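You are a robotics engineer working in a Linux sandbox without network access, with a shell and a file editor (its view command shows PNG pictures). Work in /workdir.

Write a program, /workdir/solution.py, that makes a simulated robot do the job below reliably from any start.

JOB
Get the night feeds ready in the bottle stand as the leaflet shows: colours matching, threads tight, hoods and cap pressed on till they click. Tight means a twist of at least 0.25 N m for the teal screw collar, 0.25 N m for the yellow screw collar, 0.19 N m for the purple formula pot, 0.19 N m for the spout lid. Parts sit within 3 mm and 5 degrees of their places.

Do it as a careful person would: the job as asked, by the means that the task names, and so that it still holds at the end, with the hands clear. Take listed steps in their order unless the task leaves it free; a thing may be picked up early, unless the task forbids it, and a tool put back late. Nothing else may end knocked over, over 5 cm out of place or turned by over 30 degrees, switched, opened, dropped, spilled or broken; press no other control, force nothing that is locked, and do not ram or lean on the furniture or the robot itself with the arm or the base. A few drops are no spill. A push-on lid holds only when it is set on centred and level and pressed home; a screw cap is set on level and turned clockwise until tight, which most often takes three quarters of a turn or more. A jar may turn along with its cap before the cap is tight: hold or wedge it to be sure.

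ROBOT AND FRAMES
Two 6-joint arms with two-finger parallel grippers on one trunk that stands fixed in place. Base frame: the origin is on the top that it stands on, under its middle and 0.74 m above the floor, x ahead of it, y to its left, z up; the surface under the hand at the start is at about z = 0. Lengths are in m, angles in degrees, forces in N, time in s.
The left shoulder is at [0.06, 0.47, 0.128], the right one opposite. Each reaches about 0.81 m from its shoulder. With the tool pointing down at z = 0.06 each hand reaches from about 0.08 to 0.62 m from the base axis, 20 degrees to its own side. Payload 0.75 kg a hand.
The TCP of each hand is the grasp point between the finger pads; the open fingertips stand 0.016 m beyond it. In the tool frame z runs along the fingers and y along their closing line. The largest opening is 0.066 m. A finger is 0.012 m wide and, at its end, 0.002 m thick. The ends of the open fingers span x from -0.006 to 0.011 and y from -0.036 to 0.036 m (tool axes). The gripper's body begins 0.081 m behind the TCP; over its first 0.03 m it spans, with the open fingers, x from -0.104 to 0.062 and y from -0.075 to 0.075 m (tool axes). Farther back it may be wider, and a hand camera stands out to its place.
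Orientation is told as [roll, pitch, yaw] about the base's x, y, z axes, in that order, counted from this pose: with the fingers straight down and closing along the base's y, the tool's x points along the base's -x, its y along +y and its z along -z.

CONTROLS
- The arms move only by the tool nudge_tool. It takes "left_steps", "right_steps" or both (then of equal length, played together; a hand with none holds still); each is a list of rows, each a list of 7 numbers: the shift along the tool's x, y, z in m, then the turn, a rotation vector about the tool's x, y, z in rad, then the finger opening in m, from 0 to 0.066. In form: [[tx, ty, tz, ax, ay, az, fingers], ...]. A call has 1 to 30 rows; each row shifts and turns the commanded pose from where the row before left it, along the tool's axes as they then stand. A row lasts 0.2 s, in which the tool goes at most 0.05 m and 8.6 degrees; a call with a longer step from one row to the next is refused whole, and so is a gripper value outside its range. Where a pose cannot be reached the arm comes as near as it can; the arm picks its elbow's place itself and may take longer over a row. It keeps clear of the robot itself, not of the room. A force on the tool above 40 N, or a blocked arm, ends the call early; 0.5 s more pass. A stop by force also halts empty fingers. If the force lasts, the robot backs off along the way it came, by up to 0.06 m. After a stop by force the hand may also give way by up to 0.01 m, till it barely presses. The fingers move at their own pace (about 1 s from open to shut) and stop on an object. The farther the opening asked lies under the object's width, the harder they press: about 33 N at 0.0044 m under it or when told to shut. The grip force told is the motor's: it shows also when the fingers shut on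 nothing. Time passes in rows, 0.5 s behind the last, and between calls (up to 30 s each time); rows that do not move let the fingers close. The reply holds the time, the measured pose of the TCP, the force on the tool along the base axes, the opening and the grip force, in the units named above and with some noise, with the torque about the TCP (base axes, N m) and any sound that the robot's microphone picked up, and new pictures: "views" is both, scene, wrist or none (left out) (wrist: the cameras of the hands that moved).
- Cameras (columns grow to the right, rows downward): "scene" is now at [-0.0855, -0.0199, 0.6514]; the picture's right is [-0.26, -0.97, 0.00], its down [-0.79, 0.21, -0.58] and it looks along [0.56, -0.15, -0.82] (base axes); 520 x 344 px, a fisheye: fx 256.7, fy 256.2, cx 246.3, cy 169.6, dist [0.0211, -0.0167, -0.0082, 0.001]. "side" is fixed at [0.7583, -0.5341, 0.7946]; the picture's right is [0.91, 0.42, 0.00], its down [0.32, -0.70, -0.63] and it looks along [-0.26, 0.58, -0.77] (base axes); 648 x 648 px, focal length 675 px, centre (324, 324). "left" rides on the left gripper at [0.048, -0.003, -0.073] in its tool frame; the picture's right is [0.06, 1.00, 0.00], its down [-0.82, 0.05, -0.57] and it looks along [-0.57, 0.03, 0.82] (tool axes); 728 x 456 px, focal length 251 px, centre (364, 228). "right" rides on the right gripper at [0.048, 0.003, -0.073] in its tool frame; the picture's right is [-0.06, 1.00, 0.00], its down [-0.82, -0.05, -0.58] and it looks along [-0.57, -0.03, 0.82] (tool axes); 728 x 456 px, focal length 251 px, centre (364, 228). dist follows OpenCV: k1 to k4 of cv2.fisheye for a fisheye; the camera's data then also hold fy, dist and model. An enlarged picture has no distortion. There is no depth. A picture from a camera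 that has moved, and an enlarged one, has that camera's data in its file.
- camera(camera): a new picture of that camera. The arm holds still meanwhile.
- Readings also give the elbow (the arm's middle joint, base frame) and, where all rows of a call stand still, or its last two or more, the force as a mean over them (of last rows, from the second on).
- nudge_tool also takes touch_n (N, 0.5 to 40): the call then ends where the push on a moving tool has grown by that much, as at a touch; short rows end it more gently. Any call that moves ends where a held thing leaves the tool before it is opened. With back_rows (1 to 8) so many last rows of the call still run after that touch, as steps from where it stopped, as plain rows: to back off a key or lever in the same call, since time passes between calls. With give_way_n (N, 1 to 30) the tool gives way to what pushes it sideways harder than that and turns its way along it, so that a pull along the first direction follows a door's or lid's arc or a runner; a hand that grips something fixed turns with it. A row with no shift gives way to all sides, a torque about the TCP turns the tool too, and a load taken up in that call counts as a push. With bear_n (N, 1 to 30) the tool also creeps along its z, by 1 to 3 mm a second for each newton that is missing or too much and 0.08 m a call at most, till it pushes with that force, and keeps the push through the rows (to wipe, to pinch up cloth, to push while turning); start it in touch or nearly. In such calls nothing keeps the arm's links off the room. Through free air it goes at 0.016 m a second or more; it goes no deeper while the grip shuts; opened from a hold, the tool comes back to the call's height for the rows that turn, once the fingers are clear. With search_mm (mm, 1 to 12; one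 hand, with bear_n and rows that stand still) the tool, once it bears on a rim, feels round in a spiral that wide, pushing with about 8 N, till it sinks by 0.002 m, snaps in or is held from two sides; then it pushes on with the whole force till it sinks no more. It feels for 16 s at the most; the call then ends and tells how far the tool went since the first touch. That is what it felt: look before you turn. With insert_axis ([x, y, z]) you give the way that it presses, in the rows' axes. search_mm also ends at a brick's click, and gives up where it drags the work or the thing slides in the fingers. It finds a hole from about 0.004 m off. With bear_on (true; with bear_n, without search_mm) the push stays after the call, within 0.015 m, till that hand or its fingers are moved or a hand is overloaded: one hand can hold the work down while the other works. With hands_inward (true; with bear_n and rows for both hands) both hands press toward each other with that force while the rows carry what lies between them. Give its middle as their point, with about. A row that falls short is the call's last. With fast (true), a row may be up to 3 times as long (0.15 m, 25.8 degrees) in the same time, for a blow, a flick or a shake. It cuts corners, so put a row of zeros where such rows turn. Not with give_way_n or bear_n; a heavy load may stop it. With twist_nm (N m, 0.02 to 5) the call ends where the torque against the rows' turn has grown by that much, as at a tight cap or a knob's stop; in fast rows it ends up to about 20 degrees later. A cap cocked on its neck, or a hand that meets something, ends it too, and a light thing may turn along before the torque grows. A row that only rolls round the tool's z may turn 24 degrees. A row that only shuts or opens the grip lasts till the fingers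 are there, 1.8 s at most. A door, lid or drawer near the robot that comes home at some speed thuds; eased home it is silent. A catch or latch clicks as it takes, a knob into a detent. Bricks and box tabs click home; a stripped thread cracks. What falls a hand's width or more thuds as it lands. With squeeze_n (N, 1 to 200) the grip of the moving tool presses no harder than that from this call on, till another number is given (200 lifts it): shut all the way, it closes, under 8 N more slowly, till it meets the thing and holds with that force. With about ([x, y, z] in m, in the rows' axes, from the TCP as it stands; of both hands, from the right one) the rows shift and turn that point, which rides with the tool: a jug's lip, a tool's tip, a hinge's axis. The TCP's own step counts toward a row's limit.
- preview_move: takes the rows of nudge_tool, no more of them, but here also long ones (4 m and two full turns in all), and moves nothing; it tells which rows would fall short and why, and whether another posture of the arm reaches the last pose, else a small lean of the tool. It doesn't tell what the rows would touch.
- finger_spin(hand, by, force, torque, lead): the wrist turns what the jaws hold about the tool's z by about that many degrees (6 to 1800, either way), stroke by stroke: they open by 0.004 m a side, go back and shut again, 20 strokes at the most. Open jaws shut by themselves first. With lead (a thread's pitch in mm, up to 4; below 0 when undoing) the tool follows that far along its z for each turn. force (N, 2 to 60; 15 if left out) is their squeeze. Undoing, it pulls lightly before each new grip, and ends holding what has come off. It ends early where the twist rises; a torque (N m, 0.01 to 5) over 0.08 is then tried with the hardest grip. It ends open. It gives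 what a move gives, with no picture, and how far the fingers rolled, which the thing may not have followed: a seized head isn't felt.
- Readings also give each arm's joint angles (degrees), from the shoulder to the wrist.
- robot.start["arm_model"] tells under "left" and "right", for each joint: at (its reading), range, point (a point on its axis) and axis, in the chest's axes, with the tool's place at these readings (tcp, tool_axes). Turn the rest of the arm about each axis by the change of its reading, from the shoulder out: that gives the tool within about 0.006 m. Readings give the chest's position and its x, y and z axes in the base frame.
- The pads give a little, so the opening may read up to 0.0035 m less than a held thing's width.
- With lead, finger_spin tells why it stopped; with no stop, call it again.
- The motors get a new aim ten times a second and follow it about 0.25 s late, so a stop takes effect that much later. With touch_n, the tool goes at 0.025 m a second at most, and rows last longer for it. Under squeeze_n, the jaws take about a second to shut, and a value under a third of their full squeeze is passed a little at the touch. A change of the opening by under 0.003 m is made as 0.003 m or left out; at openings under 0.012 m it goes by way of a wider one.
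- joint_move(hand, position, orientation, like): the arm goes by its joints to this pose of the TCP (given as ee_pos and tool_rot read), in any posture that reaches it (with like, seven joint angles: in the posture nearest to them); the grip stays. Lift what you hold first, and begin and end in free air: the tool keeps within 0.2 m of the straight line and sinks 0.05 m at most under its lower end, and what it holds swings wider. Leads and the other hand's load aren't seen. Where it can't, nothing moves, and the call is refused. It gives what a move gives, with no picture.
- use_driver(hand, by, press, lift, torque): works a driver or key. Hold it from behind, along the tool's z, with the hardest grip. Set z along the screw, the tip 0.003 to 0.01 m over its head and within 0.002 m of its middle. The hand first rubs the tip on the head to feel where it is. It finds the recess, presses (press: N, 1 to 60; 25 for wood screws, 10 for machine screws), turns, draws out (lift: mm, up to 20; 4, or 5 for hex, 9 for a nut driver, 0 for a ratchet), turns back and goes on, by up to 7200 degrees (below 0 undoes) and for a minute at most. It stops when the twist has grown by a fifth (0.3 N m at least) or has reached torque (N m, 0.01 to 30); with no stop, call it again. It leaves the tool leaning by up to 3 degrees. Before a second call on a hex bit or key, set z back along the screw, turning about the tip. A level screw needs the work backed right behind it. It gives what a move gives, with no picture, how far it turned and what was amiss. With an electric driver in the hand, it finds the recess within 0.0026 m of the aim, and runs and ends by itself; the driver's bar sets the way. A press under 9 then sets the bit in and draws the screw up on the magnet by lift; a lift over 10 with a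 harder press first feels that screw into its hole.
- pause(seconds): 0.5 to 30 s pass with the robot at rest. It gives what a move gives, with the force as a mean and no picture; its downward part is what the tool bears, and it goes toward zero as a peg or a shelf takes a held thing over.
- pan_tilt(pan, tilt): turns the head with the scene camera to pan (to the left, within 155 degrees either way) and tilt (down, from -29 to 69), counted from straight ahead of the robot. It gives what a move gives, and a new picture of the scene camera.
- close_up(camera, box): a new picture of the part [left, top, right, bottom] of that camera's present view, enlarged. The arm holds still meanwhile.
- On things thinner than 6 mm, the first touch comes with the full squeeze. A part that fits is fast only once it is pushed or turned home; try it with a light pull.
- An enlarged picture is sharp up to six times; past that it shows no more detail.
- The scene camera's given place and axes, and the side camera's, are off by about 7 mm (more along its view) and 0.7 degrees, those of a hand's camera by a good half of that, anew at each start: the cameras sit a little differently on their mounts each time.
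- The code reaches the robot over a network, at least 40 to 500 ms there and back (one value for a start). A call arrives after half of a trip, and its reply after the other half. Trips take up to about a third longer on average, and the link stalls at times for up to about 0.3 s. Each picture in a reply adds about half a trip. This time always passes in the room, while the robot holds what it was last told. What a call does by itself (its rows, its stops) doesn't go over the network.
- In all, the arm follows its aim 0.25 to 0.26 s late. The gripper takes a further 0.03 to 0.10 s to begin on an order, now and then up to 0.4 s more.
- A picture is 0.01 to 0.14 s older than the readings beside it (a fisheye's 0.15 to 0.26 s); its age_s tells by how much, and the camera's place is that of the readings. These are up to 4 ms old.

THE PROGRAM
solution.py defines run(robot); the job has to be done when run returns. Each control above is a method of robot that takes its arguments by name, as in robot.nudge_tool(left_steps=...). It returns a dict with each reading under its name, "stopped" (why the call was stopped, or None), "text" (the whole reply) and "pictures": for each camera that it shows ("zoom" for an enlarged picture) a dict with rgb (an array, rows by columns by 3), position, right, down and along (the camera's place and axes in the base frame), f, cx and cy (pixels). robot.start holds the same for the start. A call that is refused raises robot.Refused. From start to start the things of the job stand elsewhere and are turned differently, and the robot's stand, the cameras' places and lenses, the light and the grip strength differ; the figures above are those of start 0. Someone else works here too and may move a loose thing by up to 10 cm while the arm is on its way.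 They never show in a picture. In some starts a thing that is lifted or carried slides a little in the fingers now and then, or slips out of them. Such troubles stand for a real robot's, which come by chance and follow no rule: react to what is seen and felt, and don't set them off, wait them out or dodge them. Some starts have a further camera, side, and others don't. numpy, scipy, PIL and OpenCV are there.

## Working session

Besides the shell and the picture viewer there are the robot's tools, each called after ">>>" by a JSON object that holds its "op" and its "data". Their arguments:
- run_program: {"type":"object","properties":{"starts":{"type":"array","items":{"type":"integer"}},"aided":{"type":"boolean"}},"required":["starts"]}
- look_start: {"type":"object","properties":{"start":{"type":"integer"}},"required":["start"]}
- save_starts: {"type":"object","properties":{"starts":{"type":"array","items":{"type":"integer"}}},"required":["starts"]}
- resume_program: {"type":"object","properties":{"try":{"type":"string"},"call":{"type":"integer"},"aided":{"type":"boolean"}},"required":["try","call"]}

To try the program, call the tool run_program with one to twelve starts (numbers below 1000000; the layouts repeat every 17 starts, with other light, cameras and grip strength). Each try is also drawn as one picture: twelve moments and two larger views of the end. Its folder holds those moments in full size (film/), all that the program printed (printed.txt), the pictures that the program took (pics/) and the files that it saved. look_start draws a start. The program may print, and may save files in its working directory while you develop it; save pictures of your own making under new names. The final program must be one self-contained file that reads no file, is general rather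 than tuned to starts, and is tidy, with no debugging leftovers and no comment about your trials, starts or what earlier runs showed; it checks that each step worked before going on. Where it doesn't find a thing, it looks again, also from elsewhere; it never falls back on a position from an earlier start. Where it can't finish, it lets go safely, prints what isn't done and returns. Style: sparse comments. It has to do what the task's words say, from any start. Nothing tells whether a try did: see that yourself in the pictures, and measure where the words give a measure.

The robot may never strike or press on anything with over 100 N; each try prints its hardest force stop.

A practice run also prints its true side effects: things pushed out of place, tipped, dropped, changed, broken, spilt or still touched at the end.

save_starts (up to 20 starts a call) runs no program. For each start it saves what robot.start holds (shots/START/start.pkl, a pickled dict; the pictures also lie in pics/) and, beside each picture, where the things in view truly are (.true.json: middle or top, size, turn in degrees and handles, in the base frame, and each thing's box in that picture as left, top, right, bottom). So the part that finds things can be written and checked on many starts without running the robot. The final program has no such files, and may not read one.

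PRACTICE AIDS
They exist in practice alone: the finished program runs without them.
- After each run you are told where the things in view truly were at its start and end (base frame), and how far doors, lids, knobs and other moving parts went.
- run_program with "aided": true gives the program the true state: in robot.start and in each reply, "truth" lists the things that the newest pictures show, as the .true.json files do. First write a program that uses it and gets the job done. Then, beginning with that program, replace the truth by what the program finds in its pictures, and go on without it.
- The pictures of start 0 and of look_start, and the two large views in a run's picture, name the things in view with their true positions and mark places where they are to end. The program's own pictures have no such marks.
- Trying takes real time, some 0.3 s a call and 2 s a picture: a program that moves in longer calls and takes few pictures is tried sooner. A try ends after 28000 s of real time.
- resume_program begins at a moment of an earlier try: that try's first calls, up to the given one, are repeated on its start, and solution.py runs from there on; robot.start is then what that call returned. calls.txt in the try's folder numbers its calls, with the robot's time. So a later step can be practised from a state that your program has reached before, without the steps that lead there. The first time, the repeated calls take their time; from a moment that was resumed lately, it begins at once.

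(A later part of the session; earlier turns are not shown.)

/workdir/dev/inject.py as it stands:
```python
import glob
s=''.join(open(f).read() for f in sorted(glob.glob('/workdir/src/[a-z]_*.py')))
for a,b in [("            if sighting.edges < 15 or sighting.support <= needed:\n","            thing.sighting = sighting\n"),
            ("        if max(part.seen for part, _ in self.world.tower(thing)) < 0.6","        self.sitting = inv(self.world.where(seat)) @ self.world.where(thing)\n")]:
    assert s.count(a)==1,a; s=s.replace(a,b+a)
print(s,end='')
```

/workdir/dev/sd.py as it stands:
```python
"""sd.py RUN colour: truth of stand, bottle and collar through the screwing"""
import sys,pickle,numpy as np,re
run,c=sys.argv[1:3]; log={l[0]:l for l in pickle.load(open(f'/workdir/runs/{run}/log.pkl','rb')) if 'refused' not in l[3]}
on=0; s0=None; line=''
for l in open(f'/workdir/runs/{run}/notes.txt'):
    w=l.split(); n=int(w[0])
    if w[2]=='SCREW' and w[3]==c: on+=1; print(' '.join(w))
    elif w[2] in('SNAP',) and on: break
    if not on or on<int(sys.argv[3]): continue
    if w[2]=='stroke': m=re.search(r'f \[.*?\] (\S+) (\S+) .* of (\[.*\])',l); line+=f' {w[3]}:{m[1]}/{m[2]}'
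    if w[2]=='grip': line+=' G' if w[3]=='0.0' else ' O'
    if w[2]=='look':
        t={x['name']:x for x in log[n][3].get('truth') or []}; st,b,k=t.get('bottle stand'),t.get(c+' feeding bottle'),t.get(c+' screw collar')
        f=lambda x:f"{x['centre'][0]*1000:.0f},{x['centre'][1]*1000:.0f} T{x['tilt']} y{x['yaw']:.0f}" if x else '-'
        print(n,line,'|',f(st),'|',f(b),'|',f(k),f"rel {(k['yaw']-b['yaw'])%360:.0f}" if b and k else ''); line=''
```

View /workdir/runs/041_start137/film.png

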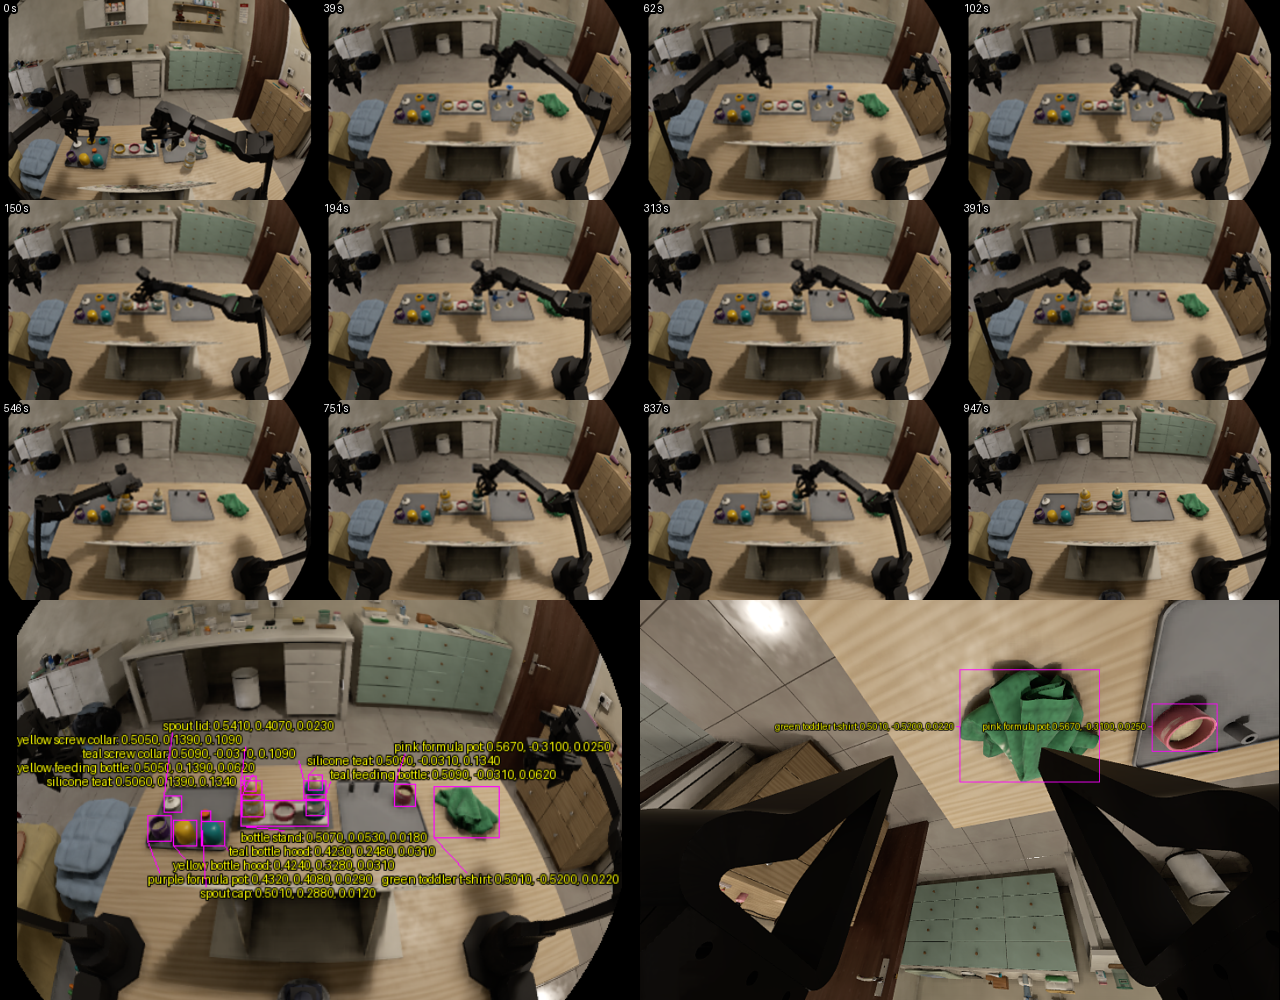

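```bash
cd /workdir/dev && sed -i "s/re.search(r'f \\\\\[.\*?\\\\\] /re.search(r' f \\\\[.*?\\\\] /" sd.py && for r in 122 123 128 134 135 137; do for c in yellow teal; do python sd.py 041_start$r $c 1 > n.txt; a=$(grep -m1 -o "rel [0-9]*" n.txt); echo "== $r $c first $a $(grep SCREW n.txt | tail -1 | cut -d' ' -f6-)"; awk '/SCREW/{k++} k>=2' n.txt | grep " O |" | sed -E 's/ \|.* rel/ rel/; s/0\././g' | cut -c1-230; done; done
```

```text
== 122 yellow first rel 103 26.0 r:col17/60@320+0 l:bot50/60@132+32
361  G 4:-.16/.04 4:-.23/.01 4:-.14/.02 4:-.12/.04 4:-.14/.01 4:-.1/.05 4:-.11/.0 4:-.12/.01 O rel 162
375  G 3:-.31/-.01 4:-.16/.0 4:-.25/.02 4:-.12/.02 4:-.13/-.01 4:-.14/.06 4:-.14/-.01 4:-.18/.02 O rel 131
389  G 3:-.15/.01 4:-.13/.02 4:-.15/.06 4:-.16/.0 4:-.21/-.01 4:-.1/-.01 4:-.18/.1 4:-.37/.21 O rel 101
400  G 3:-.43/.22 1:-.43/.32 2:-.48/.36 2:-.64/.47 O rel 96
406  G 3:-.68/.39 O rel 95
== 122 teal first rel 246 30.0 r:bot42/60@68+0 l:col20/40@292-32
543  G -4:.14/-.05 -4:.23/-.1 -4:.48/-.23 -1:.54/-.4 O rel 240
552  G -4:.36/-.25 -2:.31/-.23 -2:.33/-.28 -2:.67/-.41 O rel 239
== 123 yellow first rel 195 28.0 r:col17/60@84+0 l:bot42/60@272+32
330  G 3:-.09/.02 4:-.27/.08 4:-.32/.11 4:-.73/.38 2:-.51/.35 2:-.7/.51 O rel 186
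340  G 3:-.45/.25 1:-.4/.28 2:-.39/.3 2:-.37/.34 2:-.35/.29 1:-.51/.42 O rel 186
== 123 teal first rel 224 29.0 r:bot42/60@44+0 l:col19/45@272-32
474  G -4:.22/-.13 -4:.43/-.22 -2:.5/-.3 -1:.57/-.4 O rel 217
481  G -4:.32/-.24 -2:.38/-.19 -1:.44/-.42 O rel 216
== 128 yellow first rel 111 27.0 r:col17/60@140+0 l:bot42/60@328+32
387  G 3:-.16/-.03 4:-.34/.12 4:-.26/.13 4:-.61/.44 O rel 102
395  G 3:-.4/.19 4:-.41/.3 2:-.41/.29 2:-.73/.54 O rel 101
== 128 teal first rel 200 30.0 r:bot42/60@60+0 l:col20/40@288-32
536  G -3:.39/-.19 -4:.56/-.33 -2:.47/-.27 -2:.47/-.29 -2:.51/-.33 -2:.46/-.21 -2:.42/-.29 -2:.27/-.31 -2:.23/-.16 -2:.44/-.23 -1:.55/-.41 O rel 191
545  G -4:.34/-.29 -2:.32/-.22 -2:.47/-.31 -2:.42/-.35 -2:.59/-.54 O rel 190
== 134 yellow first rel 253 26.0 r:col16/65@96+0 l:bot42/60@280+32
321  G 3:-.11/.04 3:-.26/.09 4:-.35/.15 4:-.41/.22 2:-.41/.3 2:-.53/.44 O rel 247
326  G 3:-.59/.38 O rel 247
== 134 teal first rel 257 30.0 r:bot42/60@56+0 l:col20/40@288-32
462  G -4:.14/-.03 -4:.26/-.1 -4:.37/.0 -4:.29/.05 -3:.48/-.13 -4:.53/-.19 -4:.41/-.14 -4:.29/-.09 O rel 252
472  G -4:.01/.08 -3:.52/-.31 -2:.62/-.34 -1:.64/-.43 O rel 249
479  G -4:.29/-.07 -5:.19/-.05 -3:.85/-.48 O rel 249
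== 135 yellow first rel 202 30.0 l:bot50/60@244+0 r:col20/35@80-32
419  G -4:-.06/.15 -4:-.13/.24 -4:-.12/.29 -4:-.2/.39 -4:-.35/.61 -1:-.57/.68 O rel 190
425  G -2:-.37/.52 -2:-.43/.64 O rel 189
== 135 teal first rel 233 30.0 r:bot42/60@72+0 l:col20/35@292-32
586  G -4:.09/.09 -4:.16/.12 -4:.13/.12 -4:.2/.08 -4:.27/-.04 -4:.32/-.06 -3:.5/-.26 -1:.58/-.29 -2:.76/-.49 O rel 227
591  G -3:.64/-.46 O rel 225
== 137 yellow first rel 99 28.0 r:col17/60@88+0 l:bot42/60@272+32
339  G 3:-.15/.05 4:-.32/.13 4:-.32/.13 4:-.5/.22 2:-.31/.2 1:-.38/.23 2:-.22/.18 2:-.4/.29 2:-.3/.28 2:-.45/.26 2:-.68/.53 O rel 89
345  G 3:-.49/.3 1:-.5/.41 O rel 86
== 137 teal first rel 252 30.0 r:bot42/60@64+0 l:col20/35@292-32
479  G -4:.26/-.06 -4:.5/-.23 -1:.53/-.47 O rel 245
487  G -3:.62/-.37 O rel 243
```

```bash
cd /workdir; ls; ls src dev; cat dev/build.sh; wc -l src/*.py
```

```text
039: 103, 109 complete despite 3 drops each; other 10 cut off ("simulator could not run"; likely my logger's memory, 4 GB box) -> logger now streams chunks; run `python pack.py RUN` before v.py etc.
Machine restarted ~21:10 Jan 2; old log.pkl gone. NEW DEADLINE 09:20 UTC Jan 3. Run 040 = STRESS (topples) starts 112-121
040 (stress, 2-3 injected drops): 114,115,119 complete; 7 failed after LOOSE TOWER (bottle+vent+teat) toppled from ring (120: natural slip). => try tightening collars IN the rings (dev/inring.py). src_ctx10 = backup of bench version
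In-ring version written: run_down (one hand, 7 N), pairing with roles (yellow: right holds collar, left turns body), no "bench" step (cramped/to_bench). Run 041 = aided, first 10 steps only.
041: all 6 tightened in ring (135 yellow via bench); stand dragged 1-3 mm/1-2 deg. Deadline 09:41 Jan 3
dev
pics
runs
shots
solution.py
src
src_ctx10
src_ctx7
start0
dev:
build.sh
cal0.pkl
chain.py
col.py
d1.txt
d2.txt
dr.npy
dr.py
drop.py
dry.py
e1.py
e2.py
e3.py
e3m.py
e4m.py
e5m.py
ecommon.py
ed.py
fing.py
fing2.py
fit0.py
geom.py
gl.py
hm.py
ih.py
in2.py
inject.py
inring.py
j.py
j1.py
j2.py
j3.py
j4.py
kin.py
lf.py
logs.py
m.png
m.py
m2.png
mc.py
mont.py
ms.py
n.sh
n.txt
o0.png
o1.png
o10.png
o11.png
o12.png
o13.png
o14.png
o15.png
o2.png
o3.png
o4.png
o5.png
o6.png
o7.png
o8.png
o9.png
ob.py
ob1.pkl
ob2.pkl
ob_an.py
ov.py
overview.py
pack.py
pair.py
pair2.py
pair3.py
path.py
pegs.py
pk.py
pk2.py
pk3.py
plot.py
q2.py
ramp.py
raw.py
rec.py
refine.py
ring.py
rp.py
rp2.py
rp3.py
sd.py
selfc.py
shapes0.py
side0.png
side1.png
sol.py
solrec.py
st.py
stop.py
sum.sh
t.py
t1.py
t2.py
tmp1.py
tmp2.py
tmp3.py
tmp4.py
tq.py
v.py
why.py
why2.py
x.py
x1.py
x2.py
x3.py
x4.py
x5.py
x6.py
x7.py
x8.py
x9.py
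xs.py
xt.py
y1.py
y2.py
yaw.py

src:
a_geometry.py
b_shapes.py
c_vision.py
d_world.py
e_arm.py
f_plan.py
g_hands.py
h_job.py
#!/bin/bash
# build.sh final | [RESUME="run label"] build.sh extra1.py extra2.py ...
cd /workdir; if [ "$1" = final ]; then cat src/[a-z]_*.py > solution.py; else (python dev/inject.py; cat dev/rec.py; for f in "$@"; do cat dev/$f; done) > solution.py; fi
if [ -n "$RESUME" ]; then python - $RESUME <<'P'
import sys,pickle,base64
l=sys.argv[2]
st=(int(l)-1,pickle.load(open(f'runs/{sys.argv[1]}/est.pkl','rb'))[int(l)]) if l.isdigit() else pickle.load(open(f'runs/{sys.argv[1]}/states.pkl','rb'))[l]
open('solution.py','a').write(f"\nSTATE={base64.b64encode(pickle.dumps(st))!r}\n"); print('resume at call',st[0])
P
fi
cat src/[a-z]_*.py > dev/sol.py; (python dev/inject.py; cat dev/rec.py) > dev/solrec.py; python -m py_compile solution.py && rm -rf __pycache__ && wc -l solution.py
   169 src/a_geometry.py
   142 src/b_shapes.py
   269 src/c_vision.py
   421 src/d_world.py
   298 src/e_arm.py
   225 src/f_plan.py
   496 src/g_hands.py
   135 src/h_job.py
  2155 total
```

```bash
cd /workdir; cat src/h_job.py
```

```text
# ---------------------------------------------------------------- the job

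PARTS = {"ring": "teal pink yellow", "bottle": "teal yellow", "vent": "blue blue", "teat": "cream cream",
         "collar": "teal yellow", "hood": "teal yellow", "base pot": "pink", "top pot": "purple",
         "lid": "white", "cap": "orange", "peg": "grey grey"}
TIGHT = {"collar": 0.25, "top pot": 0.19, "lid": 0.19}
ATTEMPTS = 6

# The steps of the leaflet. Where two hands have no room at a ring, the jar is lifted out to a
# bench on the table for its threads, and then put back.
STEPS = [("teal", "start"), ("yellow", "start"), ("teal", "vent"), ("yellow", "vent"),
         ("teal", "teat"), ("yellow", "teat"), ("yellow", "collar"), ("yellow", "ring"),
         ("teal", "collar"), ("teal", "ring"), ("teal", "hood"), ("yellow", "hood"),
         ("pink", "start"), ("pink", "top pot"), ("pink", "lid"), ("pink", "ring"), ("pink", "cap")]


class Job:
    def __init__(self, robot):
        self.world = World()
        self.hands = Hands(robot, self.world)
        things = [Thing(self.world, kind, colour) for kind, colours in PARTS.items() for colour in colours.split()]
        self.jars = {thing.colour: thing for thing in things if thing.below == "ring"}
        self.started, self.tries = set(), dict.fromkeys(STEPS, 0)

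    def part(self, jar, kind):
        """The part of this kind that sits on the jar."""
        return next((part for part, _ in self.world.tower(jar) if part.kind == kind), None)

    def options(self, jar, kind):
        """The things that could serve as this part of the jar."""
        if self.part(jar, kind):
            return [self.part(jar, kind)]
        return [thing for thing in self.world.things if thing.kind == kind and thing.holder is None
                and (thing.colour == jar.colour or kind in UNMATCHED)]

    def done(self, colour, kind):
        jar = self.jars[colour]
        if kind in ("start", "ring"):
            return jar.seat is not None or kind == "start" and jar in self.started and not self.world.fallen(jar)
        part = self.part(jar, kind)
        return part is not None and (part.tight if kind in TIGHT else part.fast or kind in ("vent", "teat"))

    def next_step(self):
        """The first step that is still to do; a jar that has been given up only goes to its ring."""
        undone = [step for step in STEPS if not self.done(*step)]
        given_up = {colour for colour, kind in undone if self.tries[colour, kind] >= ATTEMPTS
                    and (kind != "start" or self.world.fallen(self.jars[colour]))}
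        return next((step for step in undone if self.tries[step] < ATTEMPTS
                     and (step[0] not in given_up or step[1] == "ring")), None)

    def needs(self, colour, kind):
        jar = self.jars[colour]
        return [jar] + self.options(jar, "ring" if kind == "start" else kind)

    def choose(self, parts, seat):
        """Of two like parts the one to use now, so that the other is also easy to fit."""
        seats = [other for other in self.world.known() if parts[0].fits(other) and other is not seat
                 and other.root().below == "ring" and not self.part(other, parts[0].kind)]

        def merit(part):
            pairs = [(part, seat)] + list(zip([other for other in parts if other is not part], seats))
            return sum(weight * max(self.hands.plan(*pair)[0], -20) for weight, pair in zip((1.2, 1), pairs))

        return max(parts, key=merit) if len(parts) > 1 else parts[0]

    def fit(self, jar, parts):
        """Sets one of the parts on the jar."""
        seat, (top, _) = self.part(jar, parts[0].below), self.world.tower(jar)[-1]
        if top.missed and not top.fast:
            raise Setback(f"the {top.name} is not where it was")
        for arm in self.hands.arms:
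            arm.clicked = False
        self.hands.seat(self.choose([part for part in parts if not part.missed] or parts, seat), seat)

    def do(self, colour, kind):
        hands, (jar, *options) = self.hands, self.needs(colour, kind)
        found = [thing for thing in options if thing.T is not None]
        if jar.T is None or not found:
            raise Setback(f"the {(options[0] if jar.T is not None else jar).name} is not in sight")
        if kind in ("start", "ring"):
            hands.seat(jar, found[0])
            self.started.add(jar)
            return
        if kind in ("top pot", "lid") and hands.cramped(jar, found[0]):
            hands.to_bench(jar, found[0])
        if not self.part(jar, kind):
            self.fit(jar, found)
        part = self.part(jar, kind)
        if kind == "collar":
            if not part.fast:
                hands.run_down(part, jar)
            if hands.cramped(jar, part) or jar.seat and self.tries[colour, kind] > ATTEMPTS / 2:
                hands.to_bench(jar, part)
        if kind in TIGHT:
            hands.screw(part, jar, TIGHT[kind])
        elif kind in ("hood", "cap"):
            hands.press(part)

    def recover(self, wanted):
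        for _ in range(ATTEMPTS):
            try:
                self.hands.free_hands()
                self.hands.look_round(wanted)
                return
            except Setback as setback:
                print(f"While starting afresh, {setback}.")
        for arm in self.hands.arms:
            self.hands.abandon(arm)

    def work(self):
        self.recover(self.world.things)
        while step := self.next_step():
            self.hands.planner.whim = 0.7 * self.tries[step]
            self.tries[step] += 1
            wanted = self.needs(*step)
            try:
                self.do(*step)
            except Setback as setback:
                print(f"{setback}; looking again.".capitalize())
                self.recover(wanted)
            if self.next_step() is None:
                self.recover([])

    def report(self):
        undone = [f"{kind} for the {self.jars[colour].name}" for colour, kind in STEPS
                  if kind != "start" and not self.done(colour, kind)]
        print("Not done: " + ", ".join(undone) + "." if undone else "The night feeds are ready.")


def run(robot):
    job = Job(robot)
    job.work()
    job.report()
```

```bash
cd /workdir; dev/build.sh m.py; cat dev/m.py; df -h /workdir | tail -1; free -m
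```

```text
2292 solution.py
def main(robot):
    do,recover=Job.do,Job.recover; skip=[bool(STATE)]
    def do2(s,*step):
        snap(f"{step[0]}-{step[1].replace(' ','')}-{s.tries[step]-1}",s)
        try: do(s,*step)
        except Setback as e: note('SETBACK',step,e); raise
    def rec2(s,w):
        if skip and skip.pop(): return
        snap(f'rec{REC.n}',s); recover(s,w)
        note('RECOVERED astray',[t.name for t in s.world.astray()],'seats',[(t.name,t.seat.name) for t in s.world.known() if t.seat and not t.fast]); note('   ',report(s.world,[t for t in w if t.T is not None]))
    Job.do,Job.recover=do2,rec2
    if STATE:
        job=restore(); job.tries=dict.fromkeys(STEPS,0); job.hands.head.whole=None
        for t in job.world.things: t.below,t.touch,t.rest,t.home=SEATS.get(t.kind,(None,0,0,0))
        if FIRST: FIRST(job)
    else: job=Job(robot)
    job.work(); job.report()
FIRST=None
/dev/vda        252G  8.3G   73G  11% /
               total        used        free      shared  buff/cache   available
Mem:            3984         371        2468          13        1397        3612
Swap:              0           0           0
```

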